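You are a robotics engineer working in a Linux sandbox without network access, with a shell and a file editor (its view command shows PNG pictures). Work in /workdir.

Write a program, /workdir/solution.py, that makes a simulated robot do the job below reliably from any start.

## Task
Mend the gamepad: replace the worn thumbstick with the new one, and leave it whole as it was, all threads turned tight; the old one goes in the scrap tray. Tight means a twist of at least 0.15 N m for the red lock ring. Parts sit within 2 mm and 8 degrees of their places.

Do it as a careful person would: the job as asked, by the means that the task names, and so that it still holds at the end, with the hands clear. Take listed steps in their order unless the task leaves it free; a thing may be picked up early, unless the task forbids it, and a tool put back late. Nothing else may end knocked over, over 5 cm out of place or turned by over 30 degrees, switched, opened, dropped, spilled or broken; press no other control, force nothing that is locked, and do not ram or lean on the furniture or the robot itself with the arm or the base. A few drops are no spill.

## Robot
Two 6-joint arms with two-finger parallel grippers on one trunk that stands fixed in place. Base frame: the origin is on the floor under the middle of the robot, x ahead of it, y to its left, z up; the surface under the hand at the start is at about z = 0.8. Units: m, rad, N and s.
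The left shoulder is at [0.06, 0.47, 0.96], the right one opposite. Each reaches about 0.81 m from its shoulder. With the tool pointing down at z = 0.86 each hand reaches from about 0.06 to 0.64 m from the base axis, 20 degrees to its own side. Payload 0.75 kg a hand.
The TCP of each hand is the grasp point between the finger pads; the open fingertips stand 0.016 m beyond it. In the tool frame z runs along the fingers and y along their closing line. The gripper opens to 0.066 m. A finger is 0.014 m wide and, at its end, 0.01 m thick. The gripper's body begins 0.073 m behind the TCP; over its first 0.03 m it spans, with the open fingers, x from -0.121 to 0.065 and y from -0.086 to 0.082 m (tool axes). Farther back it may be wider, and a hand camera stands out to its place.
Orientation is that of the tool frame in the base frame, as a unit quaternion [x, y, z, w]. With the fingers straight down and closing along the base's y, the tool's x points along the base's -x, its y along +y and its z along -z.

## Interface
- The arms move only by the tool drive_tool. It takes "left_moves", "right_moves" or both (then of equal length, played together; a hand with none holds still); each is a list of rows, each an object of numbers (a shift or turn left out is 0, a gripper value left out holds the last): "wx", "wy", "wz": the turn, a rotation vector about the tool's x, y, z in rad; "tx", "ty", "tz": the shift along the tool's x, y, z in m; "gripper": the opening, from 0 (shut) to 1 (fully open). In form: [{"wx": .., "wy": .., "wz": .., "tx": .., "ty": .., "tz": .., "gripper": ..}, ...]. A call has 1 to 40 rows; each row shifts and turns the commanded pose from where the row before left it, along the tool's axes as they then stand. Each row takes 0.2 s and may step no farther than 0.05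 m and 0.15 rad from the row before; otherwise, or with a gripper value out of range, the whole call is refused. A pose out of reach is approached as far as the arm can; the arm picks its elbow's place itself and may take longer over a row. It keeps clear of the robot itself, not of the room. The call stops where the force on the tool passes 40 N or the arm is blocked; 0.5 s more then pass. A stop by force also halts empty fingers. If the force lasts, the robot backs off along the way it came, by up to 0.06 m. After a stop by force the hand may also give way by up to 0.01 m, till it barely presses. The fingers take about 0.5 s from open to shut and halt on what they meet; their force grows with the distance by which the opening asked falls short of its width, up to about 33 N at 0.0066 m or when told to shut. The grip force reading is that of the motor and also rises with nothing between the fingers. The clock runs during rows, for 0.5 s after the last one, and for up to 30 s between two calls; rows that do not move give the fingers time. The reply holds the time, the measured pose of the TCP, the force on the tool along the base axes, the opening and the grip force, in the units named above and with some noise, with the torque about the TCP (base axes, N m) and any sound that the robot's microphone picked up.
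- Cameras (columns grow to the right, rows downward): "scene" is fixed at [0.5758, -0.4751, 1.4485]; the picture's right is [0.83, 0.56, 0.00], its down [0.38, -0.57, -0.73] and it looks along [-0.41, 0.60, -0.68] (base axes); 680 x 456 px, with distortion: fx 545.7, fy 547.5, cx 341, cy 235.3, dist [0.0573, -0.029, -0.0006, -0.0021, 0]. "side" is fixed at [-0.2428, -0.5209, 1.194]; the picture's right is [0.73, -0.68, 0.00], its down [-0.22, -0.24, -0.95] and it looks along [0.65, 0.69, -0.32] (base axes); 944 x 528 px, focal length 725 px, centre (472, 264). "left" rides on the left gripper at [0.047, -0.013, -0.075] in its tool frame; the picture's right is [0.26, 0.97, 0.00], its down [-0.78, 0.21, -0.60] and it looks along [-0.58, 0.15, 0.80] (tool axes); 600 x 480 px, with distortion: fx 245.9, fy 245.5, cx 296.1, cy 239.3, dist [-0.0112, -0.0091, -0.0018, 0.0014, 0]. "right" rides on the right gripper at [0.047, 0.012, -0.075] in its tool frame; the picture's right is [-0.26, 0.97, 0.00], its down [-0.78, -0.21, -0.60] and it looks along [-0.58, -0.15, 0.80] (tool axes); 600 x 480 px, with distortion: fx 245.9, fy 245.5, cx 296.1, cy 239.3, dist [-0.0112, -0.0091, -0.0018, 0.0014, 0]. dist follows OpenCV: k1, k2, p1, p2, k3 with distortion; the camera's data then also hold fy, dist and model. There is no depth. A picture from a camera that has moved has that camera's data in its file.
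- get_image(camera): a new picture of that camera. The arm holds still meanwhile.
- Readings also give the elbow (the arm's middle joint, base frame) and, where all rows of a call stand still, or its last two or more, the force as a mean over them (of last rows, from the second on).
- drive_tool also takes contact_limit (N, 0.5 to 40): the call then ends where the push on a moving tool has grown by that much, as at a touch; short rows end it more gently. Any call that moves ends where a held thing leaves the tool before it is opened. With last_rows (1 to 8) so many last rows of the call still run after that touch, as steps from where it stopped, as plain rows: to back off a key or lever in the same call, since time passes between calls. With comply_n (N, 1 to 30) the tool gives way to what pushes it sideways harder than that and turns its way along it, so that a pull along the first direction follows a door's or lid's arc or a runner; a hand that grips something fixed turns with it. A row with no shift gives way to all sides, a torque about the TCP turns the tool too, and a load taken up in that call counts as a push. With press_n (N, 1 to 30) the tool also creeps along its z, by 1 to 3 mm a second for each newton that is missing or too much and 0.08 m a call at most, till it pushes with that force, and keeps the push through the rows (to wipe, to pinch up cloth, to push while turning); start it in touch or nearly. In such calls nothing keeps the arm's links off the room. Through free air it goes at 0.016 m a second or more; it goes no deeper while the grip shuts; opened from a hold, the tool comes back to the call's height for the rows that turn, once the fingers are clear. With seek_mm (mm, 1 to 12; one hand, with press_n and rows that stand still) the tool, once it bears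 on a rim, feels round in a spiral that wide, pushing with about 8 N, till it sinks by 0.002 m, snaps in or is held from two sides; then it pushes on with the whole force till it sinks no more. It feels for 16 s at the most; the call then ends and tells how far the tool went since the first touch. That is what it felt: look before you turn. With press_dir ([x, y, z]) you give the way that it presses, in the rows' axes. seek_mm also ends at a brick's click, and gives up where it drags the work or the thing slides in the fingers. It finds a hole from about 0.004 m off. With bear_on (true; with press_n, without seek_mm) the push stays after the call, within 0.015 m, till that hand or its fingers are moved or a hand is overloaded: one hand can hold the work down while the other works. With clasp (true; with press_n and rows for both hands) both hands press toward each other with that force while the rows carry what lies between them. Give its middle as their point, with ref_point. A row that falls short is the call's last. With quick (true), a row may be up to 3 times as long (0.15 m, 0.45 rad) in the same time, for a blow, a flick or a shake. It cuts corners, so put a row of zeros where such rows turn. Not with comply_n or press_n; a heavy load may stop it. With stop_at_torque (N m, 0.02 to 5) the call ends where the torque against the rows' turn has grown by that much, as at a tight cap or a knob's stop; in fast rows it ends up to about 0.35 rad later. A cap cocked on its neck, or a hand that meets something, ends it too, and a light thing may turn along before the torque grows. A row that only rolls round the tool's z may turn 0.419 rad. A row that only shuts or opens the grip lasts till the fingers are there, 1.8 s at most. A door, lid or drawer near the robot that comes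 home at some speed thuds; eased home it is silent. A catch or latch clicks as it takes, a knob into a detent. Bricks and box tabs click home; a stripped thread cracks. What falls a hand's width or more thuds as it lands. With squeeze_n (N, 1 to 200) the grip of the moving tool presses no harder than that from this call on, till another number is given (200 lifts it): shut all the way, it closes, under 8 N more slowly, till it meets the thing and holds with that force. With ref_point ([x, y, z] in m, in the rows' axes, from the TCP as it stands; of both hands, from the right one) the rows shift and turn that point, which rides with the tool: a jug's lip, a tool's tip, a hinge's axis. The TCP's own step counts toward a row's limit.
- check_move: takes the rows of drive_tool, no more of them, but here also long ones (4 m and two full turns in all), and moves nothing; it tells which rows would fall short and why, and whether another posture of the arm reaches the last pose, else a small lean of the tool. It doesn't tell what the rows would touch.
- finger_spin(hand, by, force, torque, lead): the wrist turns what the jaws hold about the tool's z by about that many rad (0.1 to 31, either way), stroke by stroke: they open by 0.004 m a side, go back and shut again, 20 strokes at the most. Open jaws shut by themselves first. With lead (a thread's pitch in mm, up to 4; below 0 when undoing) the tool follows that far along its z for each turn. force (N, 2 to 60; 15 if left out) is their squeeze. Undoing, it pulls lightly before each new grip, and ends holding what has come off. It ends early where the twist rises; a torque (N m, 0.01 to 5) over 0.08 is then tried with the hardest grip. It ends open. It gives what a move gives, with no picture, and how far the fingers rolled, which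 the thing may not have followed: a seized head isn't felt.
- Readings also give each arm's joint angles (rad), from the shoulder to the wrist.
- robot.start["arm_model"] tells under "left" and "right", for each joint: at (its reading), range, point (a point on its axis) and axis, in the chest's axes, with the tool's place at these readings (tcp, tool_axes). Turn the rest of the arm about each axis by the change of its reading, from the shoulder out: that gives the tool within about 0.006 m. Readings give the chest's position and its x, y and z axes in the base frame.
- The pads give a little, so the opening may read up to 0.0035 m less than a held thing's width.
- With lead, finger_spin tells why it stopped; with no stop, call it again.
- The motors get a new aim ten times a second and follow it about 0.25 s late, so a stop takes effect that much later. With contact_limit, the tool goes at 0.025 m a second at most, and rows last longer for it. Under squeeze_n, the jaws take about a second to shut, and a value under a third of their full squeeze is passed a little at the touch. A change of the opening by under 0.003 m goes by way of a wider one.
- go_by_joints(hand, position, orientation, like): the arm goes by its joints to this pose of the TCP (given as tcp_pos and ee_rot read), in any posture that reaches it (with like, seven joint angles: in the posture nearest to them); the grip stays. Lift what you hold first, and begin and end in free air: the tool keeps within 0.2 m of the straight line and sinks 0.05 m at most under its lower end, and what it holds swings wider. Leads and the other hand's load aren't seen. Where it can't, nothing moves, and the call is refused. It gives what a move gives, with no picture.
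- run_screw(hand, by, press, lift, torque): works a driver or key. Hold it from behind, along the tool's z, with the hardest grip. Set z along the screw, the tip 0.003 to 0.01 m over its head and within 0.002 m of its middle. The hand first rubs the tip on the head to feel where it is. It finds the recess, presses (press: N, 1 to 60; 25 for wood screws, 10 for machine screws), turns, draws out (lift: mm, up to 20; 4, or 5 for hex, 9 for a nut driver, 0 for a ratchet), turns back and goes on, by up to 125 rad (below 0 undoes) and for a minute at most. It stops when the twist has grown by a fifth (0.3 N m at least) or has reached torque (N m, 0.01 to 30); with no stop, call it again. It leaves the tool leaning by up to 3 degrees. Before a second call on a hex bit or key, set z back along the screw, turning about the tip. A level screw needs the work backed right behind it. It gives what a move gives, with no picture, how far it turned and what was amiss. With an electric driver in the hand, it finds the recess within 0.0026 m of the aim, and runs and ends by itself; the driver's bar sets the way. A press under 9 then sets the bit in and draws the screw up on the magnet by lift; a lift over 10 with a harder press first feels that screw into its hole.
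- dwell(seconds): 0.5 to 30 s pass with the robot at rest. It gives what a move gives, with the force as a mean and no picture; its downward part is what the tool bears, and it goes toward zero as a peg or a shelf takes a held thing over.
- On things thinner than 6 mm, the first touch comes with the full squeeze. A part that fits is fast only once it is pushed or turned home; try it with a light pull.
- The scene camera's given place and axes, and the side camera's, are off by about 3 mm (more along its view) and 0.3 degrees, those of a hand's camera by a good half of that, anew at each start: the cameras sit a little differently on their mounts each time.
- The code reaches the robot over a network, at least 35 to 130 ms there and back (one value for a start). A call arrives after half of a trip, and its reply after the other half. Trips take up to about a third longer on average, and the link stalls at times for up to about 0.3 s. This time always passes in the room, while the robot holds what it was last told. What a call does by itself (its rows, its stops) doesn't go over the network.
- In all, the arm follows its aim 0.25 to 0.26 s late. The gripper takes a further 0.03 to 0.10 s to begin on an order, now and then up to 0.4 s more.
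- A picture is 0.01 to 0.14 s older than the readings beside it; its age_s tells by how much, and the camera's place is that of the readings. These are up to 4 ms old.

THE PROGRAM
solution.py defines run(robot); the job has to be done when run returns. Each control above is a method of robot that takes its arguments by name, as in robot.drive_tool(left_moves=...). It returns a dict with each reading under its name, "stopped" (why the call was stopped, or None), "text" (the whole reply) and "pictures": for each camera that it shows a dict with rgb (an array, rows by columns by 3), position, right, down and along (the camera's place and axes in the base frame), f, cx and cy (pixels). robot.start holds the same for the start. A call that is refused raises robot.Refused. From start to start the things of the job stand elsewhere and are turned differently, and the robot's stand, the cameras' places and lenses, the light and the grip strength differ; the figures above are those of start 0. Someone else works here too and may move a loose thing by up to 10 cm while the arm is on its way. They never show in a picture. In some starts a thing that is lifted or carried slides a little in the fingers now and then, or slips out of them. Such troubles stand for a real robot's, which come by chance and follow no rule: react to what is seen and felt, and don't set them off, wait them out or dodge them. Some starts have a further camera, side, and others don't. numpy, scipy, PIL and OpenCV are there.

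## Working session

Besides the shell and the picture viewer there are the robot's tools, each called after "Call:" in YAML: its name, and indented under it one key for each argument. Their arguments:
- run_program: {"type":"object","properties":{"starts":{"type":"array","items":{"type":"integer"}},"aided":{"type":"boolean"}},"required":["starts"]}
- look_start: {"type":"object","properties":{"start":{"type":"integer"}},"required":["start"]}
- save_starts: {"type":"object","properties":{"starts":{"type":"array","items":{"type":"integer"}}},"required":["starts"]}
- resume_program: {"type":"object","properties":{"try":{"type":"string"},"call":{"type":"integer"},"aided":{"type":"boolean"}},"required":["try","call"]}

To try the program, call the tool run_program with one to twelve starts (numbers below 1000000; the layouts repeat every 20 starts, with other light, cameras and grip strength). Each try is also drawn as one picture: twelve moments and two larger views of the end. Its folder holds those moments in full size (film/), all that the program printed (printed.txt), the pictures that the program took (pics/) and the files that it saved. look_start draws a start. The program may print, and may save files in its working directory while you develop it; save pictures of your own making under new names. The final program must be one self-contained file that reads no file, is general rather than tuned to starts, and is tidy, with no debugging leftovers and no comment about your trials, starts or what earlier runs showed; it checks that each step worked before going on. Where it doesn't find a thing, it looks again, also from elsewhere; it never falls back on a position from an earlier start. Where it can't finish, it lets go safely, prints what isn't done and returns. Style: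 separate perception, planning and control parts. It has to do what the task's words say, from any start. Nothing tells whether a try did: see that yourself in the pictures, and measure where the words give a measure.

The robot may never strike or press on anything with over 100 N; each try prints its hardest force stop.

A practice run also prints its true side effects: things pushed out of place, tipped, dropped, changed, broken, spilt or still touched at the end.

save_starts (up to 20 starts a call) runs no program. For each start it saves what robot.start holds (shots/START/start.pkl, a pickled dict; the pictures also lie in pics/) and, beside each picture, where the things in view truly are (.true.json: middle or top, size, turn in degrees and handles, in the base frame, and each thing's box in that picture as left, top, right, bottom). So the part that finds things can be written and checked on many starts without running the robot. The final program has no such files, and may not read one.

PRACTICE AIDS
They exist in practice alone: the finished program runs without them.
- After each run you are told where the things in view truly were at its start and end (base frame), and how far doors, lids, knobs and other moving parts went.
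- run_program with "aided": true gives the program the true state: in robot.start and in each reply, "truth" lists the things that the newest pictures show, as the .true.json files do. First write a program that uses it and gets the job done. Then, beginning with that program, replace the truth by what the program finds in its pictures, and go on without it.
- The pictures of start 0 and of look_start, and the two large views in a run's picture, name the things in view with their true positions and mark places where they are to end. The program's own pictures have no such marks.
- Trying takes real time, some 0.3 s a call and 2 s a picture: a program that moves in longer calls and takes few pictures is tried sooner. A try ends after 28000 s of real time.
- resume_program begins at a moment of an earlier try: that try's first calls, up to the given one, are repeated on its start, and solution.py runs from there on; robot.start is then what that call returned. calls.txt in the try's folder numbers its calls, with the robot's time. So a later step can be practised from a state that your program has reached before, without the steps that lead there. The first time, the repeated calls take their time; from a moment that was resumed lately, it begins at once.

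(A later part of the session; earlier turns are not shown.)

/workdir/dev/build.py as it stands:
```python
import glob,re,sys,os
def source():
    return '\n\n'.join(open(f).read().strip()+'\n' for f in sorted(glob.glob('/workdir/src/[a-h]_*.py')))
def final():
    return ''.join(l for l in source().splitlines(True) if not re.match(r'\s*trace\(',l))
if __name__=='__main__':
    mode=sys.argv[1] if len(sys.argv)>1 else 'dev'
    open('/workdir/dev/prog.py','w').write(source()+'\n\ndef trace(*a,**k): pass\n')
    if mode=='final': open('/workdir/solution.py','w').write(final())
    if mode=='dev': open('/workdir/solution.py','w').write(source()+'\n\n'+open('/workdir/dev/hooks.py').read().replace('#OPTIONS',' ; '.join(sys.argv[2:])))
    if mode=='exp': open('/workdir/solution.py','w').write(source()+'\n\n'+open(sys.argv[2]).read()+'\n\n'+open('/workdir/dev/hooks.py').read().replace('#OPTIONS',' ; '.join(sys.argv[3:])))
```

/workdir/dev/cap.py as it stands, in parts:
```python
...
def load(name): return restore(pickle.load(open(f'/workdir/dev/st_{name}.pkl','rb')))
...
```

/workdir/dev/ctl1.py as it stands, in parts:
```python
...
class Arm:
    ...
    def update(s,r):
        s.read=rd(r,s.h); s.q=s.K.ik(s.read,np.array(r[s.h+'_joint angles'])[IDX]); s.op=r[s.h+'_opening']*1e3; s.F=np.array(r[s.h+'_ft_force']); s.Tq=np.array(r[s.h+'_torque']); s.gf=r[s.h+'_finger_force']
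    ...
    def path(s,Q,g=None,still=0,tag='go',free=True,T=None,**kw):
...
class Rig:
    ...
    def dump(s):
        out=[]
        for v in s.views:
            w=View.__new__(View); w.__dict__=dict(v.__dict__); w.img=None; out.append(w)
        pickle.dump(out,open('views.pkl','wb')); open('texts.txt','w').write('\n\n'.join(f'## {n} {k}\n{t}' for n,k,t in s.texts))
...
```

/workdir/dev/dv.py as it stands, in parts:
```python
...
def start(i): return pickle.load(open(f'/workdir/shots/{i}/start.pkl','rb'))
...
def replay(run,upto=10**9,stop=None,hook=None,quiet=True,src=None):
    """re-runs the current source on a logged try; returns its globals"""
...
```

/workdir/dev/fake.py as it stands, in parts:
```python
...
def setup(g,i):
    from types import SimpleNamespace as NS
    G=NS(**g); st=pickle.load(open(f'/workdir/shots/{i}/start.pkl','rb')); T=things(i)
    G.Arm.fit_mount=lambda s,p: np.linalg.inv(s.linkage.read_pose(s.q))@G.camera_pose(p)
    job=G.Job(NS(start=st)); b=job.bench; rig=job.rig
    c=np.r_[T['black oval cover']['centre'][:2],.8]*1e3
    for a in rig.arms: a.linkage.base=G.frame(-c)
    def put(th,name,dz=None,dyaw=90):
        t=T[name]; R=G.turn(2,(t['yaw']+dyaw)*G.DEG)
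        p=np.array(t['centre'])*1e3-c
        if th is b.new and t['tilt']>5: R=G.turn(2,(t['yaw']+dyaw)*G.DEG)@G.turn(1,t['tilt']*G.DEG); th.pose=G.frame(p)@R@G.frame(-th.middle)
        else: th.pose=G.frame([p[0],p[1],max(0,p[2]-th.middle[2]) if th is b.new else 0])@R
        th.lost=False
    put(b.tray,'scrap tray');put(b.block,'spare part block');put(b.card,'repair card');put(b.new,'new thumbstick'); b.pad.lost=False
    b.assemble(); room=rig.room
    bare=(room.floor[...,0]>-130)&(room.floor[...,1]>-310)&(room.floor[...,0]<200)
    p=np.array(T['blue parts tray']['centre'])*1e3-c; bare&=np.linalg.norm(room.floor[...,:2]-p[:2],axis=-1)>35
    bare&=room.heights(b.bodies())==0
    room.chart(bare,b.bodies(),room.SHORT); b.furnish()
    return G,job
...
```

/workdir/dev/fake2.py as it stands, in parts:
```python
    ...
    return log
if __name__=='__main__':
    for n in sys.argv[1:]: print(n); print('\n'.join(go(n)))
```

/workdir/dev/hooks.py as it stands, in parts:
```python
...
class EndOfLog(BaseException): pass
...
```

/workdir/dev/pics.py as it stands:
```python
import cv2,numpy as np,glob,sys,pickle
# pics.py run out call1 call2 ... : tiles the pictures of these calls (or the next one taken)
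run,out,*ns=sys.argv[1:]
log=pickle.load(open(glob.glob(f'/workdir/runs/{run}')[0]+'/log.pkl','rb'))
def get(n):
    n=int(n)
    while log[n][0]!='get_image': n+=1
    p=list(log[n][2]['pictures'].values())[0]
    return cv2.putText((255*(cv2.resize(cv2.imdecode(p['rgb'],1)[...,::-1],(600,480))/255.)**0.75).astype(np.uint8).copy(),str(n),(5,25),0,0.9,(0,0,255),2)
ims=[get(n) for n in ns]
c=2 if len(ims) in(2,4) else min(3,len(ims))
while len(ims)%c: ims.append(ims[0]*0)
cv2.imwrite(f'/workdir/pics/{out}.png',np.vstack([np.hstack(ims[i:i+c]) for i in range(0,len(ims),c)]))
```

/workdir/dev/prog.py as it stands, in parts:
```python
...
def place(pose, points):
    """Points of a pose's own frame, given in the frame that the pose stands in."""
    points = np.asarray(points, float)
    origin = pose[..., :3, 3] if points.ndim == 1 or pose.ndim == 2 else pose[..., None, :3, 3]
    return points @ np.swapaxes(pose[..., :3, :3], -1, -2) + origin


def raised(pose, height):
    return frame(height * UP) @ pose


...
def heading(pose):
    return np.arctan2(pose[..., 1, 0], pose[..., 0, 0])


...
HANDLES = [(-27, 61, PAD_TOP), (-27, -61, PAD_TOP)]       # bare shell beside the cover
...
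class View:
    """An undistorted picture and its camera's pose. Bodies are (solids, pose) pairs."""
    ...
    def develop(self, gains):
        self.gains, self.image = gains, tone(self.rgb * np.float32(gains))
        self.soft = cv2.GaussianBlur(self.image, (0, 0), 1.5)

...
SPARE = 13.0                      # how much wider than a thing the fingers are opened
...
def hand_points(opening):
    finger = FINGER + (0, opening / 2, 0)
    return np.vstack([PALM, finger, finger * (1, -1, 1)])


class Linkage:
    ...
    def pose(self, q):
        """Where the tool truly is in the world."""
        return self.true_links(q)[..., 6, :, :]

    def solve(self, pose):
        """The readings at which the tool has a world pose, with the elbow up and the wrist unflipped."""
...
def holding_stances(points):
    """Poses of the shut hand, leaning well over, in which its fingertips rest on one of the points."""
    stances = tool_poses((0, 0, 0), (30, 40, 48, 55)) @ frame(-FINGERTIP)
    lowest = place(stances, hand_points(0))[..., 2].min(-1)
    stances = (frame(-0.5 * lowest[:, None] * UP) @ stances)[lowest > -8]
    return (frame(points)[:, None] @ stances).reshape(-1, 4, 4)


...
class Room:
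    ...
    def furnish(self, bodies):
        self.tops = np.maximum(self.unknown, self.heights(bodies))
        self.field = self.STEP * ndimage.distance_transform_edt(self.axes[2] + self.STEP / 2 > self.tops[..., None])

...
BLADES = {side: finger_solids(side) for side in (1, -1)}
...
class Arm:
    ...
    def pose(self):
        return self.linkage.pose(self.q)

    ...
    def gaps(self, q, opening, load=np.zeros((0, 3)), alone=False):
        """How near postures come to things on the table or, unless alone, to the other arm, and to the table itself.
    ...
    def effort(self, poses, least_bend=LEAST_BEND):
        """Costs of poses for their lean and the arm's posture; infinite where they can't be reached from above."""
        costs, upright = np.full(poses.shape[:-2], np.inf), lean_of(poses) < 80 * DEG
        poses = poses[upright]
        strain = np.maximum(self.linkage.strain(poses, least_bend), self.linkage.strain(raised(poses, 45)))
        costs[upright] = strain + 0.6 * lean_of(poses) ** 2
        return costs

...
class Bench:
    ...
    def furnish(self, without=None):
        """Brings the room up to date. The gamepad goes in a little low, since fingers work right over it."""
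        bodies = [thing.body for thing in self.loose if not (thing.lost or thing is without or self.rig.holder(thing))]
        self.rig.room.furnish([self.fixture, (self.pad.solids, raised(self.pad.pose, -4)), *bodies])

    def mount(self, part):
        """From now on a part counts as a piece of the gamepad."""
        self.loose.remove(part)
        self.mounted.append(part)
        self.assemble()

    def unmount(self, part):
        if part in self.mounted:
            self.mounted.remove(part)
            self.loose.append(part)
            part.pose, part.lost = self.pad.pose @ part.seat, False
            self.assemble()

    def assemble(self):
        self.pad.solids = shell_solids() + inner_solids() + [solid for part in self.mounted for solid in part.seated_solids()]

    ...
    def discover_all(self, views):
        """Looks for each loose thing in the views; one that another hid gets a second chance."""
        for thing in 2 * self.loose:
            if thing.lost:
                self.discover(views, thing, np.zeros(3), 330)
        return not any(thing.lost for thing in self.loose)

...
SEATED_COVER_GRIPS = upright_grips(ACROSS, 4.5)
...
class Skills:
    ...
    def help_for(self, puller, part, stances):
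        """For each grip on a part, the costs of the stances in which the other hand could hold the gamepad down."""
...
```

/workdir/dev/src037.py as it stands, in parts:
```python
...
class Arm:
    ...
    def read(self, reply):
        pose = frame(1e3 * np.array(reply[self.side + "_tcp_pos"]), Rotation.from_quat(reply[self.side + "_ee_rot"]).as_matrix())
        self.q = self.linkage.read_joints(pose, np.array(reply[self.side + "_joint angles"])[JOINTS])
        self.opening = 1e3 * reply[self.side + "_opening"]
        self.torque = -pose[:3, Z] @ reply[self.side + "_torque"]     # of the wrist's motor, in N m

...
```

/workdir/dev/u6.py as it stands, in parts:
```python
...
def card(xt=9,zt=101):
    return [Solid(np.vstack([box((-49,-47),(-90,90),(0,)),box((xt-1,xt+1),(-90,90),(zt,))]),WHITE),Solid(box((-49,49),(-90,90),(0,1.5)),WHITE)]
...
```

```bash
cd /workdir; for s in 169 159 143; do echo "-- $s"; grep -B16 "shut to 18" runs/040_start$s/trace.txt | grep -v ' pic ' | cut -c1-140; done; grep -h "in step" runs/040_start1{43,45,47,51}/trace.txt
```

```text
-- 169
515    l [-0.5 26.1 49.7] h-84 l1 err [-0.1 -0.2  0.2] push0 F [ 1.7 -1.3 -5.5] op43.8 
516    l [ 0.5 25.1 52.2] h-84 l1 err [0. 0. 0.] push0 F [ 1.5  0.1 -4.2] op51.6 
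517    l [ 2.9 24.  54.6] h-44 l2 err [ 1.9 -1.4  2.5]  F [ 0.6 -2.  -4.4] op51.6 
518   fit gamepad 0.91 463 [ 0.2 -0.  -0.7] h-0.2 s0.5 [ 0.5 -0.2 -0.   0.  -0.   1.3]
518   fit lock ring 0.94 163 [ 0.3 25.6 30. ] h-155.2 s0.3 [-0.6  0.1 -0.5  0.6 -0.2  1.2]
518 offset 0.40 -0.78 0.00
518 TRUTH lock ring [ 0. 26. 35.] 166.00 0
519    l [ 4.7 21.9 58.2] h-42 l2 err [ 4.8 -4.   8. ]  F [ 4.5 -5.7 -0.3] op51.6 
520    l [ 2.6 22.5 56.7] h-42 l2 err [ 2.8 -3.4  6.4]  F [ 1.9 -3.1 -1.3] op51.6 
521    l [ 1.9 23.8 55.9] h-42 l1 err [ 2.1 -2.1  5.6]  F [ 2.1 -2.8 -0.9] op51.6 
522    l [ 1.1 25.1 55.3] h-42 l1 err [ 1.3 -0.9  5. ]  F [-0.2  0.5 -1.4] op51.6 
523    l [ 1.2 24.1 56. ] h-42 l1 err [ 1.4 -1.8  5.7]  F [-3.5  4.1 -1.5] op51.6 
524    l [ 1.7 24.  56. ] h-42 l1 err [ 1.9 -1.9  5.7]  F [-0.3 -0.8 -0.8] op51.6 
525    l [ 1.1 24.2 54.2] h-42 l1 err [ 1.2 -1.7  3.9]  F [-1.4  2.6 -4.1] op51.6 
526    l [ 1.5 24.4 54.7] h-42 l1 err [0. 0. 0.] push0 F [-2.1  1.7  0.1] op17.7 
526 TROUBLE the fingers shut to 18 mm on the lock ring, not to 45
-- 159
559    l [-2.1 26.6 50.8] h-91 l1 err [0.  0.  0.1] push0 F [ 4.4 -5.6 -6. ] op43.5 
560    l [-1.6 26.5 52.4] h-90 l1 err [0. 0. 0.] push0 F [ 3.7 -4.5 -3.8] op51.9 
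561    l [ 0.2 26.6 55.9] h-41 l1 err [ 1.4 -0.1  3.6]  F [ 2.1 -3.7 -2.8] op51.9 
562   fit gamepad 0.92 442 [-0.3  1.   0. ] h2.3 s0.4 [ 0.4 -0.5  0.1  0.3 -0.   2.3]
562   fit lock ring 0.90 134 [-1.1 26.5 30. ] h-80.4 s0.7 [-1.2  1.8 -0.6 -0.2 -0.7  1.8]
562 offset 0.60 -1.45 0.02
562 TRUTH lock ring [-1. 27. 35.] -72.00 0
563    l [-0.2 27.1 56.3] h-39 l1 err [1.6 0.2 5.4]  F [ 1.  -0.4 -0.8] op51.9 
564    l [-0.4 25.8 56.5] h-39 l1 err [ 1.4 -1.   5.5]  F [-2.1  3.5 -2.7] op51.9 
565    l [-0.5 26.1 56. ] h-39 l1 err [ 1.3 -0.8  5. ]  F [-0.1 -0.4 -1.7] op51.9 
566    l [-1.3 26.1 55.6] h-39 l1 err [ 0.5 -0.7  4.6]  F [ 0.  -0.6 -1. ] op51.9 
567    l [-0.8 25.2 55.3] h-39 l1 err [ 0.9 -1.6  4.3]  F [ 0.2 -0.8 -1.9] op51.9 
568    l [-1.  25.6 55.1] h-39 l1 err [ 0.7 -1.2  4.1]  F [ 0.5 -0.3 -1.2] op51.9 
569    l [-1.  25.6 55.1] h-40 l1 err [ 0.8 -1.3  4.1]  F [-2.1  1.7 -1. ] op51.9 
570    l [ 1.3 26.2 56.5] h-39 l1 err [0. 0. 0.] push0 F [ 0.5 -0.7  0.3] op17.6 
570 TROUBLE the fingers shut to 18 mm on the lock ring, not to 45
-- 143
502    l [-0.6 26.4 50.5] h-83 l1 err [ 0.5 -0.4  0.7] push0 F [-4.7  4.7 -4.9] op43.8 
503    l [ 1.6 25.2 52.7] h-83 l1 err [0. 0. 0.] push0 F [-1.2  1.2 -2.4] op52.3 
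504    l [ 5.5 22.8 56.6] h-38 l2 err [ 3.8 -3.   3.9]  F [ 0.1  0.2 -1.8] op52.3 
505   fit gamepad 0.92 426 [ 1.   0.8 -0.2] h2.3 s0.4 [ 0.7 -0.2  0.2 -0.1 -0.1 -0.3]
505   fit lock ring 0.93 161 [ 0.1 26.6 30.2] h-73.1 s0.4 [-1.1  0.  -1.  -0.5 -0.   1.2]
505 offset 0.34 -0.98 0.01
505 TRUTH lock ring [-1. 26. 35.] -90.00 0
506    l [ 1.8 24.1 55.6] h-39 l1 err [ 2.1 -2.6  4.9]  F [-3.4  1.8 -1.9] op52.3 
507    l [ 4.1 25.4 53. ] h-39 l1 err [ 4.5 -1.2  2.3]  F [ 0.6  0.1 -2.1] op52.3 
508    l [ 3.2 23.2 55.6] h-39 l1 err [ 3.6 -3.4  4.9]  F [ 0.3 -0.1 -1.9] op52.3 
509    l [ 3.  24.6 54.2] h-39 l1 err [ 3.4 -2.   3.5]  F [-0.9  0.8 -1.1] op52.3 
510    l [ 2.7 23.3 54.3] h-40 l1 err [ 3.  -3.4  3.6]  F [-2.5  1.1 -2.4] op52.3 
511    l [ 1.3 25.6 53.3] h-40 l1 err [ 1.7 -1.   2.6]  F [-3.3  1.8 -2.3] op52.3 
512    l [ 2.2 25.7 54.4] h-40 l0 err [ 2.4 -0.9  3.7]  F [-4.9  3.7 -0.5] op52.3 
513    l [ 2.3 23.8 55.6] h-40 l1 err [0. 0. 0.] push0 F [ 0.  -0.4  0.4] op17.8 
513 TROUBLE the fingers shut to 18 mm on the lock ring, not to 45
1 in step left [  0.  -15.   -7.    0.    2.5   0. ] [ -0.3 -15.7  -6.4   0.8  -0.   -0.2]
3 in step right [  0.6 -13.7   5.    0.4  -7.9   0.3] [  0.6 -14.   -1.8  -2.8  -3.3   0.8]
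519 in step left [-0.1 -4.7 -7.1 -0.5 -1.4  5.5] [ -0.8  -4.6 -12.4   0.1   1.2  -1.5]
1 in step left [  0.  -15.   -7.    0.    2.5   0. ] [  0.1 -14.9  -7.1  -1.5   2.4  -0.1]
3 in step right [  0.1 -14.8  -8.    0.    3.9   0.1] [ -0.1 -14.9  -6.8   0.6   1.2  -0.1]
525 in step left [  1.9 -15.3  -1.2  -2.7  -1.8   3. ] [  1.5 -16.2   1.6  -2.5  -5.    0.8]
1 in step left [  0.  -15.   -7.    0.    2.5   0. ] [ -0.2 -14.5  -7.6   0.6   0.8  -0. ]
3 in step right [ -0.1 -15.2  -0.8  -1.6  -2.7  -0.2] [ -0.4 -15.1  -7.3   0.8  -2.9  -0.1]
514 in step left [ -0.  -11.2  -3.1  -4.1  -6.6  -1.9] [-0.4 -9.6 -6.4  0.6 -1.5 -4. ]
1 in step left [  0.  -15.   -7.    0.    2.5   0. ] [ -0.6 -14.9  -7.3   1.5   1.4  -0.2]
3 in step right [  0.6 -15.1  -6.6  -1.9   2.2   0.2] [  0.1 -15.2  -6.9  -0.4   1.5   0. ]
514 in step left [  0.5  -7.9 -18.1   1.7   1.4  -0.1] [ -1.  -10.8 -12.4   0.   -0.6  -2.6]
```

```bash
cd /workdir; timeout 500 python dev/cap.py 040_start144 remove_cover s144; cat > dev/y5.py <<'E'
import sys; sys.path.insert(0,'/workdir/dev')
from cap import *
J,V=load('s144'); b=J.bench; H=J.hands; c=b.cover; b.unmount(c)
for a in J.rig.arms: print(a.side,a.linkage.errors*np.r_[1,1,1,[57.3]*9,[1e5]*6,1,1,1])
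stances=holding_stances(HANDLES)
for arm in J.rig.arms:
    takes=c.pose@SEATED_COVER_GRIPS.poses
    print(arm.side,arm.linkage.solve(takes),arm.effort(takes),H.help_for(arm,c,stances).min(1))
    for d in (0,-15): 
        e=arm.effort(raised(stances,d)); print(d,np.isfinite(e).sum(),e.min())
E
python dev/y5.py
```

```text
left [-10.48  -6.1   -0.96   0.13  -0.16   0.45   1.33   0.63  -0.25  -4.91  -3.12  -2.23   0.     0.31   0.02  -5.21   2.9   -0.    -0.29   0.29   0.47]
right [ 2.84  0.48 -2.33  0.07  0.06  0.16  0.43 -0.09 -0.05 -1.9   0.74  3.57 -0.    0.06  0.75  2.08  3.03  0.   -0.77  0.82  1.08]
left [[ 0.83  0.84  0.94  0.09  1.41  2.46]
 [ 0.83  0.83  0.95  0.09  1.4  -0.69]] [0.4  0.35] [inf inf]
0 455 0.16449340668482226
-15 446 0.16449340668482226
right [[ 0.96  1.16  0.33  0.03  1.63 -0.66]
 [ 0.96  1.16  0.33  0.03  1.63  2.48]] [inf inf] [inf inf]
0 289 0.16449340668482226
-15 284 0.16449340668482226
```

```bash
cd /workdir; cat > /tmp/l.py <<'E'
import sys; sys.path.insert(0,'/workdir/dev')
from dv import *
import build
run=sys.argv[1]; src=open(sys.argv[2]).read() if len(sys.argv)>2 else None
J=[]
def hook(kind,*a):
    if kind=='job': J.append(a[0])
    if kind=='stage' or (kind=='move' and a[2]) or (kind=='note' and a[0]=='in step'):
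        print(str(a[0] if kind!='move' else 'STOP')[:12].ljust(12),*[f'{(1e3*x.leads.mean(0)).round()} {(1e3*np.ptp(x.leads,axis=0)/2).round()[:3]}' for x in J[0].rig.arms],file=sys.stderr)
g=replay(run,hook=hook,src=src); print('DIFFERS' in g['out'])
E
export OMP_NUM_THREADS=1 OPENBLAS_NUM_THREADS=1; python /tmp/l.py 040_start147 > /tmp/l1.txt 2>&1 & python /tmp/l.py 037_start127 dev/src037.py > /tmp/l2.txt 2>&1; wait; cat /tmp/l1.txt /tmp/l2.txt; for r in 037_start125 037_start127 037_start138 040_start147 040_start155; do echo $r; grep -A12 "torque grew" runs/$r/trace.txt | grep ' l \[' | cut -c1-100; done
```

```text
look_round   [  0. -15.  -7.   0.   3.   0.] [ 3. 14.  8.] [  0. -15.  -7.   0.   3.   0.] [ 3. 14.  8.]
in step      [  0. -15.  -7.   0.   3.   0.] [ 3. 14.  8.] [  0. -15.  -7.   0.   3.   0.] [ 3. 14.  8.]
in step      [ -0. -14.  -7.   0.   2.  -1.] [ 3. 13.  8.] [  0. -15.  -7.   0.   3.   0.] [ 3. 14.  8.]
remove_cover [ -1. -16.  -5.  -0.  -1.   0.] [ 1. 11.  6.] [ -0. -15.  -7.   0.   1.   0.] [ 2. 13.  9.]
remove_ring  [  0. -17.  -5.  -1.  -1.   1.] [ 2. 13.  5.] [ -0. -17.  -8.  -1.   2.   3.] [ 4. 14.  6.]
scrap_worn_s [ -1. -14.  -6.   1.  -3.  -4.] [ 3. 11.  5.] [ -0. -17.  -8.  -1.   2.   3.] [ 4. 14.  6.]
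plug_in_new_ [ -1. -10.  -7.   3.  -1.  -6.] [ 3. 10.  5.] [ -1. -23.  -8.   3.   1.  -2.] [ 3. 17.  6.]
screw_ring_t [ -0. -13.  -9.   1.  -3.  -6.] [ 3. 11.  7.] [ -1. -22.  -9.   2.   2.  -1.] [ 3. 17.  5.]
STOP         [ -0. -15.  -7.   1.  -3.  -6.] [ 3. 12.  6.] [ -1. -22.  -9.   2.   2.  -1.] [ 3. 17.  5.]
press_cover_ [ -0. -10.  -6.   1.  -1.  -4.] [ 3. 16.  5.] [ -1. -22.  -9.   2.   2.  -1.] [ 3. 17.  5.]
in step      [ -0. -10.  -6.   1.  -1.  -4.] [ 3. 16.  5.] [ -1. -22.  -9.   2.   2.  -1.] [ 3. 17.  5.]
end          [ -1. -15.  -9.   1.  -0.  -2.] [ 2. 15.  6.] [ -1. -22.  -9.   2.   2.  -1.] [ 3. 17.  5.]
False
look_round   [ 0. -8.  2.  0. -2. -2.] [ 3. 14.  8.] [ 0. -8.  2.  0. -2. -2.] [ 3. 14.  8.]
remove_cover [-0. -6.  0.  2. -0. -1.] [ 2. 12.  9.] [ 1. -4.  0.  0. -1. -1.] [ 1. 13.  8.]
remove_ring  [ 1. -1. -0.  2. -3.  1.] [ 1. 13.  6.] [ 3. -2. -2. -0.  2.  3.] [ 2. 12.  5.]
scrap_worn_s [ 3. -4. -1.  4. -4.  2.] [ 4. 14.  6.] [ 3. -2. -2. -0.  2.  3.] [ 2. 12.  5.]
plug_in_new_ [ 6.  1. -1.  6. -6.  0.] [ 2. 12.  6.] [-0. -6.  2.  5. -2. -2.] [ 3. 13.  5.]
screw_ring_t [ 2. -2. -4.  7. -1. -3.] [ 2. 12.  6.] [ 0. -5.  1.  4. -2. -2.] [ 3. 12.  4.]
STOP         [ 2. -1. -4.  7. -6.  1.] [ 6. 12.  5.] [ 0. -5.  1.  4. -2. -2.] [ 3. 12.  4.]
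press_cover_ [ 2. -2. -4.  6. -5.  0.] [ 5. 13.  4.] [ 0. -5.  1.  4. -2. -2.] [ 3. 12.  4.]
end          [-0. -3. -2.  1.  2.  0.] [ 3. 13.  9.] [ 0. -5.  1.  4. -2. -2.] [ 3. 12.  4.]
False
037_start125
500    l [ 0.8 25.9 50.4] h-83 l1 err [0. 0. 0.] push0 F [-2.3  4.2 -0.7] op43.7 stopped in row 6 (l
501    l [ 1.2 25.5 50.5] h-83 l1 err [ 0.4 -0.5  0.1] push0 F [ 0.  -0.7  0.2] op43.7 
502    l [ 1.3 25.2 50.5] h-83 l1 err [0. 0. 0.] push0 F [-2.   3.3 -1.5] op51.9 
503    l [ 1.9 25.1 50.8] h-44 l1 err [ 0.5 -0.6  0.2]  F [-0.7  0.9 -2.1] op51.9 
505    l [ 2.1 25.1 51. ] h-42 l1 err [ 1.1 -0.2  0.2]  F [-2.6  4.8 -1.8] op51.9 
506    l [ 2.1 24.9 51.2] h-42 l1 err [ 1.1 -0.3  0.2]  F [-3.2  3.6 -1. ] op51.9 
037_start127
502    l [ 0.3 25.4 50.9] h-92 l0 err [0. 0. 0.] push0 F [-0.2  0.3  0.3] op44.1 stopped in row 7 (l
503    l [ 0.4 25.1 50.9] h-92 l0 err [ 0.1 -0.3  0. ] push0 F [-3.5  3.6 -0.1] op44.1 
504    l [ 0.6 25.5 50.8] h-92 l0 err [0. 0. 0.] push0 F [-1.2  1.1 -0.3] op51.7 
505    l [ 0.9 23.9 51.3] h-44 l1 err [-0.1 -2.1  0.5]  F [-2.2  3.6 -0.6] op51.7 
507    l [ 0.4 24.4 51.5] h-42 l0 err [-0.3 -1.5  0.2]  F [-1.9  3.  -2.4] op51.7 
508    l [ 1.3 25.3 51.9] h-42 l1 err [ 0.5 -0.6  0.4]  F [ 0.5 -0.7 -0.8] op51.7 
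037_start138
525    l [-0.7 26.3 49.8] h-82 l0 err [0. 0. 0.] push0 F [-0.9  1.   0.1] op43.7 stopped in row 7 (l
526    l [-1.3 26.3 49.9] h-82 l0 err [-0.6 -0.   0.1] push0 F [-0.1  2.2 -3.7] op43.7 
527    l [-2.1 27.  50. ] h-82 l0 err [0. 0. 0.] push0 F [-2.5  3.  -1.9] op51.6 
528    l [-2.  27.8 49.9] h-40 l0 err [ 0.2  0.3 -0.2]  F [ 4.7 -6.8 -1.3] op51.6 
530    l [-0.9 27.5 50.1] h-39 l1 err [0.7 0.6 0.2]  F [ 4.2 -5.4 -0.5] op51.6 
531    l [-2.2 26.5 50.2] h-40 l1 err [-0.5 -0.3  0.1]  F [ 1.4 -1.9 -2.1] op51.6 
040_start147
485    l [-1.4 25.7 49.5] h-84 l1 err [0. 0. 0.] push0 F [-0.5  1.8  0.2] op43.6 stopped in row 7 (l
486    l [-1.4 25.6 49.5] h-85 l1 err [-0.  -0.1  0.1] push0 F [ 1.  -2.1 -5.3] op43.6 
487    l [-1.  25.2 50. ] h-85 l2 err [0. 0. 0.] push0 F [ 1.4 -1.8 -4.6] op51.6 
488    l [ 0.6 23.9 52.1] h-40 l2 err [ 1.  -1.4  2. ]  F [ 0.2  0.  -3.5] op51.6 
490    l [ 0.2 24.1 53.5] h-40 l2 err [ 1.2 -1.2  1.5]  F [-0.3 -0.4 -4.2] op51.6 
491    l [-0.1 24.2 53.7] h-40 l2 err [ 1.1 -1.4  3. ]  F [ 0.6  0.  -1.7] op51.6 
040_start155
477    l [-0.6 26.3 51.6] h-81 l1 err [0. 0. 0.] push0 F [-1.  -0.4  0. ] op43.8 stopped in row 7 (l
478    l [-0.9 26.3 51.7] h-81 l1 err [-0.3 -0.   0.1] push0 F [ 1.3 -2.  -5.9] op43.8 
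479    l [-0.1 26.2 53.7] h-81 l1 err [0. 0. 0.] push0 F [ 3.3 -3.2 -3.1] op51.6 
480    l [ 0.5 26.1 56.6] h-40 l1 err [ 0.2 -0.2  2.9]  F [-0.1 -0.5 -3.4] op51.6 
482    l [ 0.  25.3 53.3] h-40 l1 err [ 0.9 -1.2  2.6]  F [ 3.5 -4.9 -2.9] op51.6 
483    l [-1.1 26.6 54. ] h-40 l1 err [-0.3  0.2  3.4]  F [ 1.6 -1.3 -2.8] op51.6 
```

```bash
cd /workdir; grep -h -E "hold|plan" runs/036_start104/trace.txt | head -4; cat >> dev/y5.py <<'E'
b.furnish()
R,Lf=J.rig.right,J.rig.left
poses=b.pad.pose@stances
e=R.effort(raised(poses,-15)); ok=np.isfinite(e)
gap,h=R.gaps(R.linkage.solve(poses[ok]),0,alone=True)
cr=[cKDTree(place(np.array([t,raised(t,25)]),hand_points(c.width+SPARE)).reshape(-1,3)).query(place(poses[ok],hand_points(0)))[0].min(-1) for t in c.pose@SEATED_COVER_GRIPS.poses]
cr=np.array(cr).T
i=np.argsort(-np.minimum(gap+4,cr.max(1)-12))[:12]
for k in i: print(poses[ok][k][:3,3].round(),(poses[ok][k][:3,2]*100).round(),(poses[ok][k][:3,0]*100).round(),e[ok][k].round(1),gap[k].round(1),h[k].round(),cr[k].round())
print(b.new.pose[:3,3],b.card.pose[:3,3],heading(b.card.pose)*57.3,b.card.lost)
room=J.rig.room
im=np.dstack([np.clip(room.tops*2,0,255),room.unknown>0,room.bare*80]).astype(np.uint8); im[...,1]*=255
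cv2.imwrite('/workdir/pics/a.png',cv2.resize(im[::-1,::-1],None,fx=3,fy=3,interpolation=0))
E
python dev/y5.py | tail -14
```

```text
18 plan cover left 2.58 [ 0.   0.  51.6] h-90.0 s180.0 [-18.  174.   23.5] h-90.0 s180.0
19 hold right [-28.8 -72.4  46.2] h-44.8 s125.0
246 plan worn thumbstick right 2.28 [ 1.6 24.  59.9] h-90.4 s150.0 [ -29.6 -248.9   51.3] h-89.7 s149.9
246 hold left [-23.5  72.9  43.3] h-180.0 s132.0
-15 284 0.16449340668482226
[-30. -74.  43.] [  0.  74. -67.] [87. 33. 37.] 0.5 -2.5 19.0 [12.  5.]
[-30. -73.  43.] [  0.  74. -67.] [100.  -0.  -0.] 0.7 -0.3 25.0 [12.  3.]
[-37. -67.  45.] [ 71.  41. -57.] [-50. -29. -82.] 0.7 -4.7 21.0 [15.  7.]
[-24. -70.  46.] [  0.  64. -77.] [-87. -38. -32.] 0.3 -8.5 29.0 [6. 1.]
[-29. -69.  47.] [  0.  64. -77.] [ 50. -66. -56.] 0.3 -3.0 29.0 [6. 3.]
[-38. -64.  45.] [ 64.  37. -67.] [ 14. -92. -37.] 0.6 -2.8 21.0 [6. 5.]
[-24. -72.  45.] [  0.  74. -67.] [-87. -33. -37.] 0.5 -8.5 21.0 [5. 5.]
[-40. -65.  43.] [ 64.  37. -67.] [ 72. -58.  37.] 0.6 2.3 19.0 [5. 5.]
[-38. -61.  45.] [ 82.  -0. -57.] [-57.  -0. -82.] 0.6 3.7 21.0 [4. 5.]
[-36. -63.  46.] [ 56.  32. -77.] [ 10. -94. -32.] 0.4 2.0 29.0 [5. 2.]
[-38. -67.  43.] [ 56.  32. -77.] [66. 38. 64.] 0.4 3.7 26.0 [5. 3.]
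[-38. -65.  46.] [ 71.  41. -57.] [-18. -68. -71.] 0.7 -1.2 18.0 [5. 5.]
[ -71.6  -116.97   -1.16] [0. 0. 0.] 0.0 True
```

View /workdir/pics/a.png

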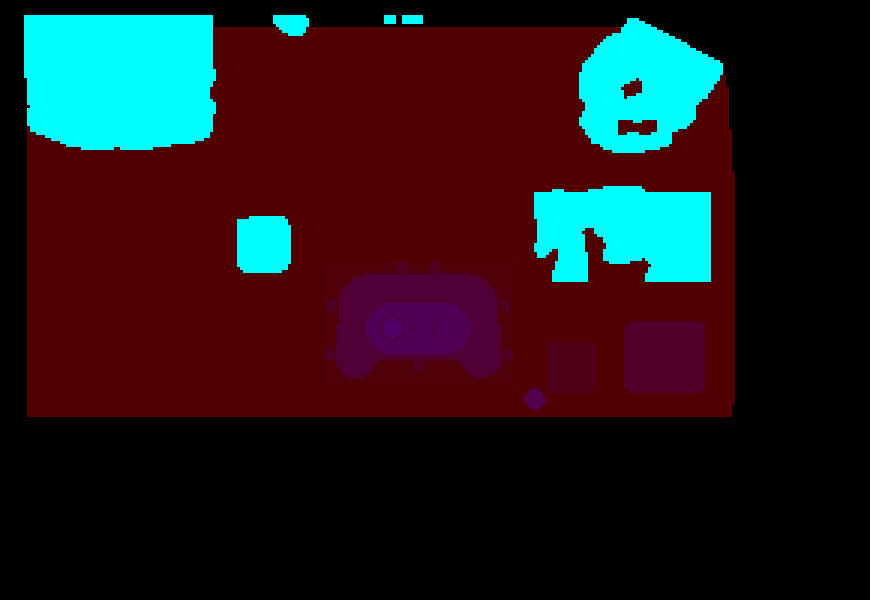

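```bash
cd /workdir; grep -h "find repair" runs/040_start144/trace.txt | cut -c1-100; for f in runs/03[67]_start1*/trace.txt runs/040*/trace.txt; do echo $f $(grep "find repair" $f | awk '{print $5"/"$6}' | tail -4); done; python dev/pics.py 040_start144 a 1 3 6 8 20 24
```

```text
20 find repair card 0.42 0.14 [12.3 49.8 -0.1] h176.1 s0.0
20 find repair card 0.42 0.06 [45.  65.  -0.1] h68.2 s0.0
20 find repair card 0.43 0.10 [48.4 38.6 -0. ] h-41.4 s0.0
20 find repair card 0.40 0.08 [31.9 19.1  0.2] h-105.2 s0.0
20 find repair card 0.42 0.20 [  52.4 -169.9    0. ] h-168.3 s0.0
20 find repair card 0.42 0.18 [  75.8 -182.2   -0. ] h-117.5 s0.0
20 find repair card 0.41 0.19 [  86.1 -146.3   -0.1] h102.1 s0.0
20 find repair card 0.42 0.14 [12.3 49.8 -0.1] h176.1 s0.0
20 find repair card 0.42 0.06 [45.  65.  -0.1] h68.2 s0.0
20 find repair card 0.44 0.10 [48.4 38.6 -0. ] h-41.4 s0.0
20 find repair card 0.40 0.08 [31.9 19.1  0.2] h-105.2 s0.0
37 find repair card 0.43 0.16 [  74.1 -181.2   -0.1] h-120.3 s0.1
37 find repair card 0.46 0.12 [  58.4 -155.8   -0.1] h126.3 s0.0
37 find repair card 0.48 0.18 [  70.9 -147.3   -0.5] h93.0 s0.2
37 find repair card 0.42 0.18 [17.1 49.8 -0.1] h179.9 s0.0
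37 find repair card 0.43 0.16 [  74.1 -181.2   -0.1] h-120.3 s0.1
37 find repair card 0.46 0.12 [  58.4 -155.8   -0.1] h126.3 s0.0
37 find repair card 0.48 0.18 [  70.9 -147.3   -0.5] h93.0 s0.2
37 find repair card 0.42 0.18 [17.1 49.8 -0.1] h179.9 s0.0
runs/036_start101/trace.txt 0.48/0.45 0.58/0.71
runs/036_start102/trace.txt 0.34/0.28 0.48/0.16 0.37/0.10 0.35/0.25
runs/036_start104/trace.txt 0.49/0.36 0.58/0.24 0.50/0.44 0.61/0.66
runs/036_start108/trace.txt 0.59/0.69
runs/036_start111/trace.txt 0.39/0.09 0.64/0.50 0.47/0.13 0.48/0.21
runs/036_start112/trace.txt 0.58/0.67
runs/036_start116/trace.txt 0.50/0.48 0.50/0.66 0.36/0.10 0.43/0.33
runs/036_start119/trace.txt 0.69/0.66
runs/037_start122/trace.txt 0.66/0.73
runs/037_start125/trace.txt 0.62/0.73
runs/037_start126/trace.txt 0.66/0.73
runs/037_start127/trace.txt 0.59/0.73
runs/037_start129/trace.txt 0.55/0.70
runs/037_start130/trace.txt 0.59/0.66
runs/037_start133/trace.txt 0.71/0.74
runs/037_start135/trace.txt 0.56/0.70
runs/037_start136/trace.txt 0.50/0.05 0.43/0.09 0.44/0.07 0.41/0.06
runs/037_start138/trace.txt 0.61/0.64
runs/037_start139/trace.txt 0.60/0.64
runs/037_start142/trace.txt 0.66/0.69
runs/040_start143/trace.txt 0.57/0.73
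runs/040_start144/trace.txt 0.43/0.16 0.46/0.12 0.48/0.18 0.42/0.18
runs/040_start145/trace.txt 0.71/0.66
runs/040_start147/trace.txt 0.51/0.74
runs/040_start151/trace.txt 0.41/0.03 0.44/0.06 0.42/0.23 0.44/0.15
runs/040_start154/trace.txt 0.52/0.19 0.48/0.16 0.50/0.16 0.59/0.71
runs/040_start155/trace.txt 0.40/0.12 0.42/0.46 0.44/0.10 0.41/0.13
runs/040_start156/trace.txt 0.54/0.73
runs/040_start159/trace.txt 0.60/0.66
runs/040_start162/trace.txt 0.61/0.67
runs/040_start169/trace.txt 0.60/0.79
runs/040_start170/trace.txt 0.60/0.67
```

View /workdir/pics/a.png

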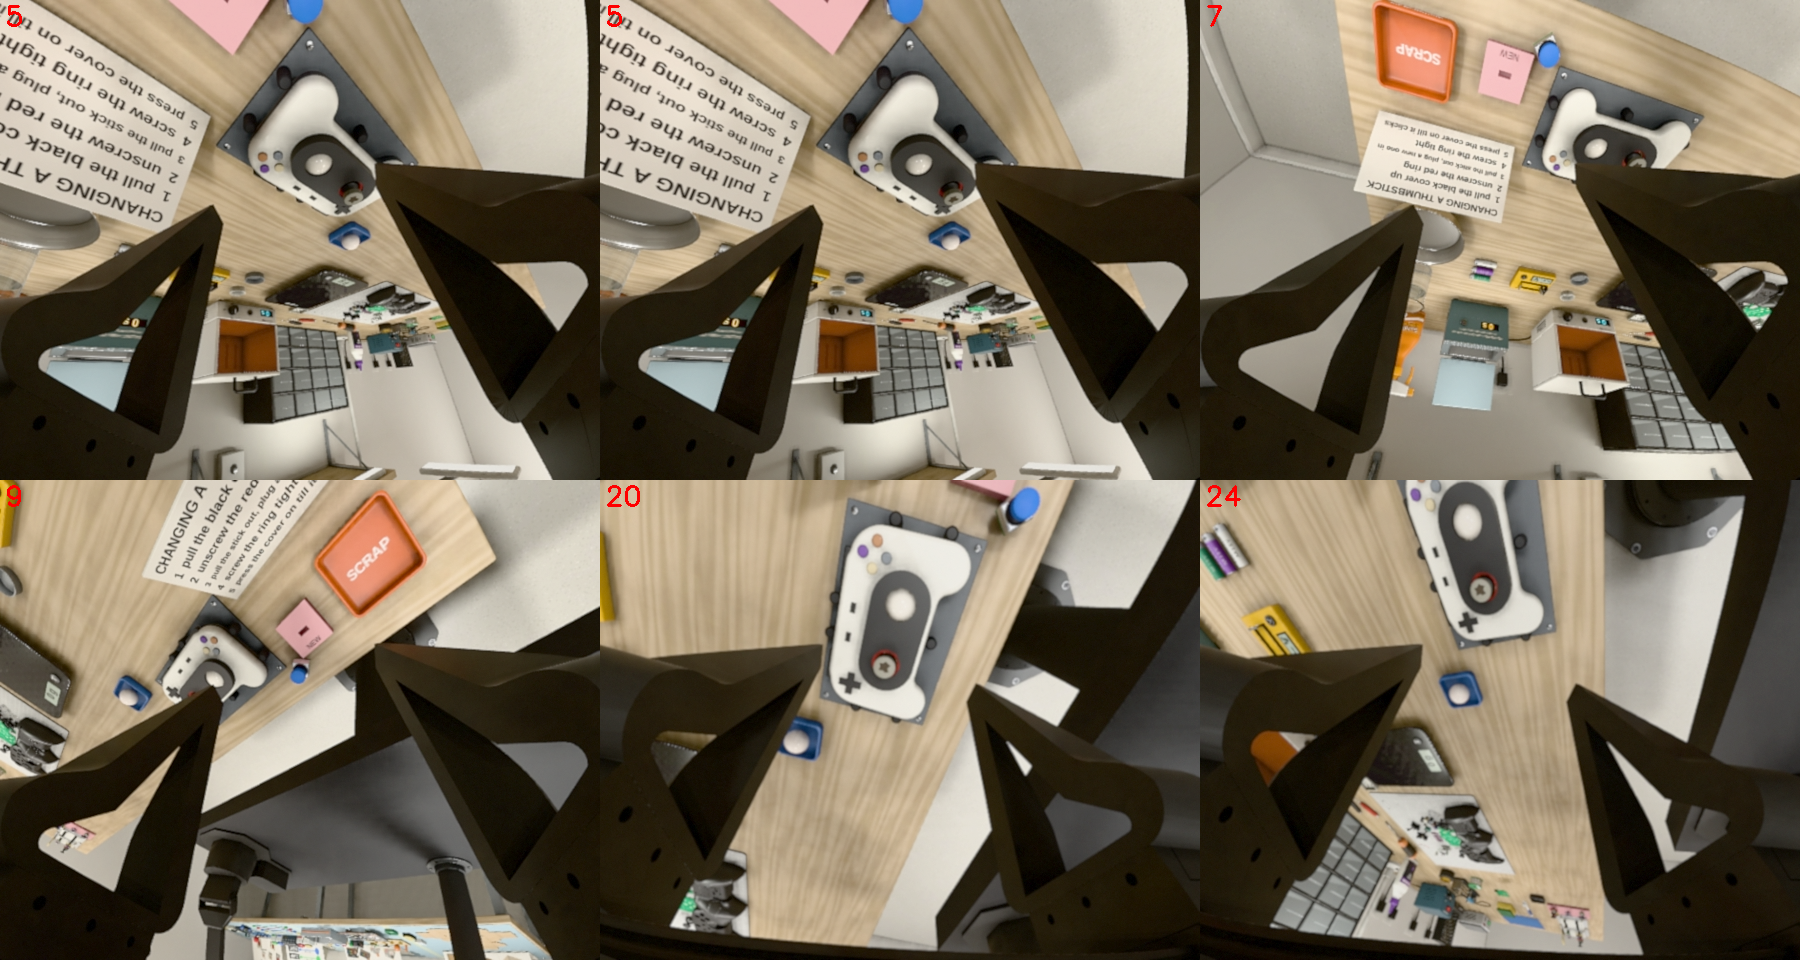

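```bash
cd /workdir; cat src_040/[a-h]_*.py | head -0; python - <<'E'
import glob
open('/workdir/dev/src040.py','w').write('\n\n'.join(open(f).read().strip()+'\n' for f in sorted(glob.glob('/workdir/src_040/[a-h]_*.py'))))
E
mkdir -p dev/surv; cat > dev/surv.py <<'E'
import sys,os; sys.path.insert(0,'/workdir/dev')
from dv import *
def make(run):
    out=f'/workdir/dev/surv/{run}.pkl'
    if os.path.exists(out): return
    src=open(f'/workdir/dev/src{run[:3]}.py').read()
    src=src.replace("        self.assemble()\n        if not self.discover_all(views):","        self.assemble(); globals()['SV']=views; raise EndOfLog()\n        if not self.discover_all(views):")
    g=replay(run,src=src); J=g['_J']
    V=[dict(rgb=cv2.imencode('.png',v.rgb)[1],pose=v.pose,gains=v.gains,focal=v.focal,centre=v.centre,size=v.size,valid=np.packbits(v.valid),clear=np.packbits(v.clear),
            fingers=[(len(s)==1,p) for s,p in v.fingers]) for v in g['SV']]
    T={t['name']:t for t in g['_L'].start['truth']}
    pickle.dump(dict(views=V,truth=T),open(out,'wb'))
def get(run):
    S=pickle.load(open(f'/workdir/dev/surv/{run}.pkl','rb')); V=[]
    for d in S['views']:
        v=View.__new__(View); v.__dict__.update(d); v.rgb=cv2.imdecode(d['rgb'],1); sh=v.rgb.shape[:2]
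        v.valid,v.clear=(np.unpackbits(d[k])[:sh[0]*sh[1]].reshape(sh) for k in('valid','clear')); v.develop(d['gains'])
        v.fingers=[(BLADES[k],p) for k,(o,p) in zip((1,-1),d['fingers'])]; V.append(v)
    T=S['truth']; c=np.r_[T['black oval cover']['centre'][:2],.8]
    return V,{k:((np.array(t['centre'])-c)*1e3,t['yaw']+90,t['tilt']) for k,t in T.items()}
RUNS=sorted(os.path.basename(os.path.dirname(f)) for p in('036','037','040') for f in glob.glob(f'/workdir/runs/{p}*/log.pkl'))
if __name__=='__main__':
    for r in RUNS[int(sys.argv[1])::2]: make(r)
E
export OMP_NUM_THREADS=1 OPENBLAS_NUM_THREADS=1; python dev/surv.py 0 & python dev/surv.py 1; wait; ls dev/surv | wc -l; du -sh dev/surv
```

```text
0
4.0K	dev/survTraceback (most recent call last):
  File "/workdir/dev/surv.py", line 23, in <module>
    for r in RUNS[int(sys.argv[1])::2]: make(r)
                                        ~~~~^^^
  File "/workdir/dev/surv.py", line 10, in make
    fingers=[(len(s)==1,p) for s,p in v.fingers]) for v in g['SV']]
                                                           ~^^^^^^
KeyError: 'SV'
Traceback (most recent call last):
  File "/workdir/dev/surv.py", line 23, in <module>
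    for r in RUNS[int(sys.argv[1])::2]: make(r)
                                        ~~~~^^^
  File "/workdir/dev/surv.py", line 10, in make
    fingers=[(len(s)==1,p) for s,p in v.fingers]) for v in g['SV']]
                                                           ~^^^^^^
KeyError: 'SV'
```

```bash
cd /workdir; grep -n -A12 "def look_round" dev/src036.py | head -20; sed -i 's/    src=src.replace(.*/    src=re.sub(r"(self.calibrate\\(self.rig.left\\).*\\n)",r"\\1        globals().update(SV=views); raise EndOfLog()\\n",src)/; s/^import sys,os/import sys,os,re/' dev/surv.py; export OMP_NUM_THREADS=1 OPENBLAS_NUM_THREADS=1; python dev/surv.py 0 & python dev/surv.py 1; wait; ls dev/surv | wc -l; du -sh dev/surv
```

```text
1309:    def look_round(self):
1310-        first = self.locate_pad()
1311-        first.balance()
1312-        views = [first] + self.calibrate(self.rig.right) + self.calibrate(self.rig.left)
1313-        self.assemble()
1314-        for thing in 2 * self.loose:
1315-            if thing.lost:
1316-                self.discover(views, thing, np.zeros(3), 330)
1317-        room = self.rig.room
1318-        room.chart(bare_table(views, room.floor), self.bodies(), room.TALL if self.card.lost else room.SHORT)
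1319-        self.furnish()
1320-
1321-    # ---- keeping track
24
99M	dev/surv
```

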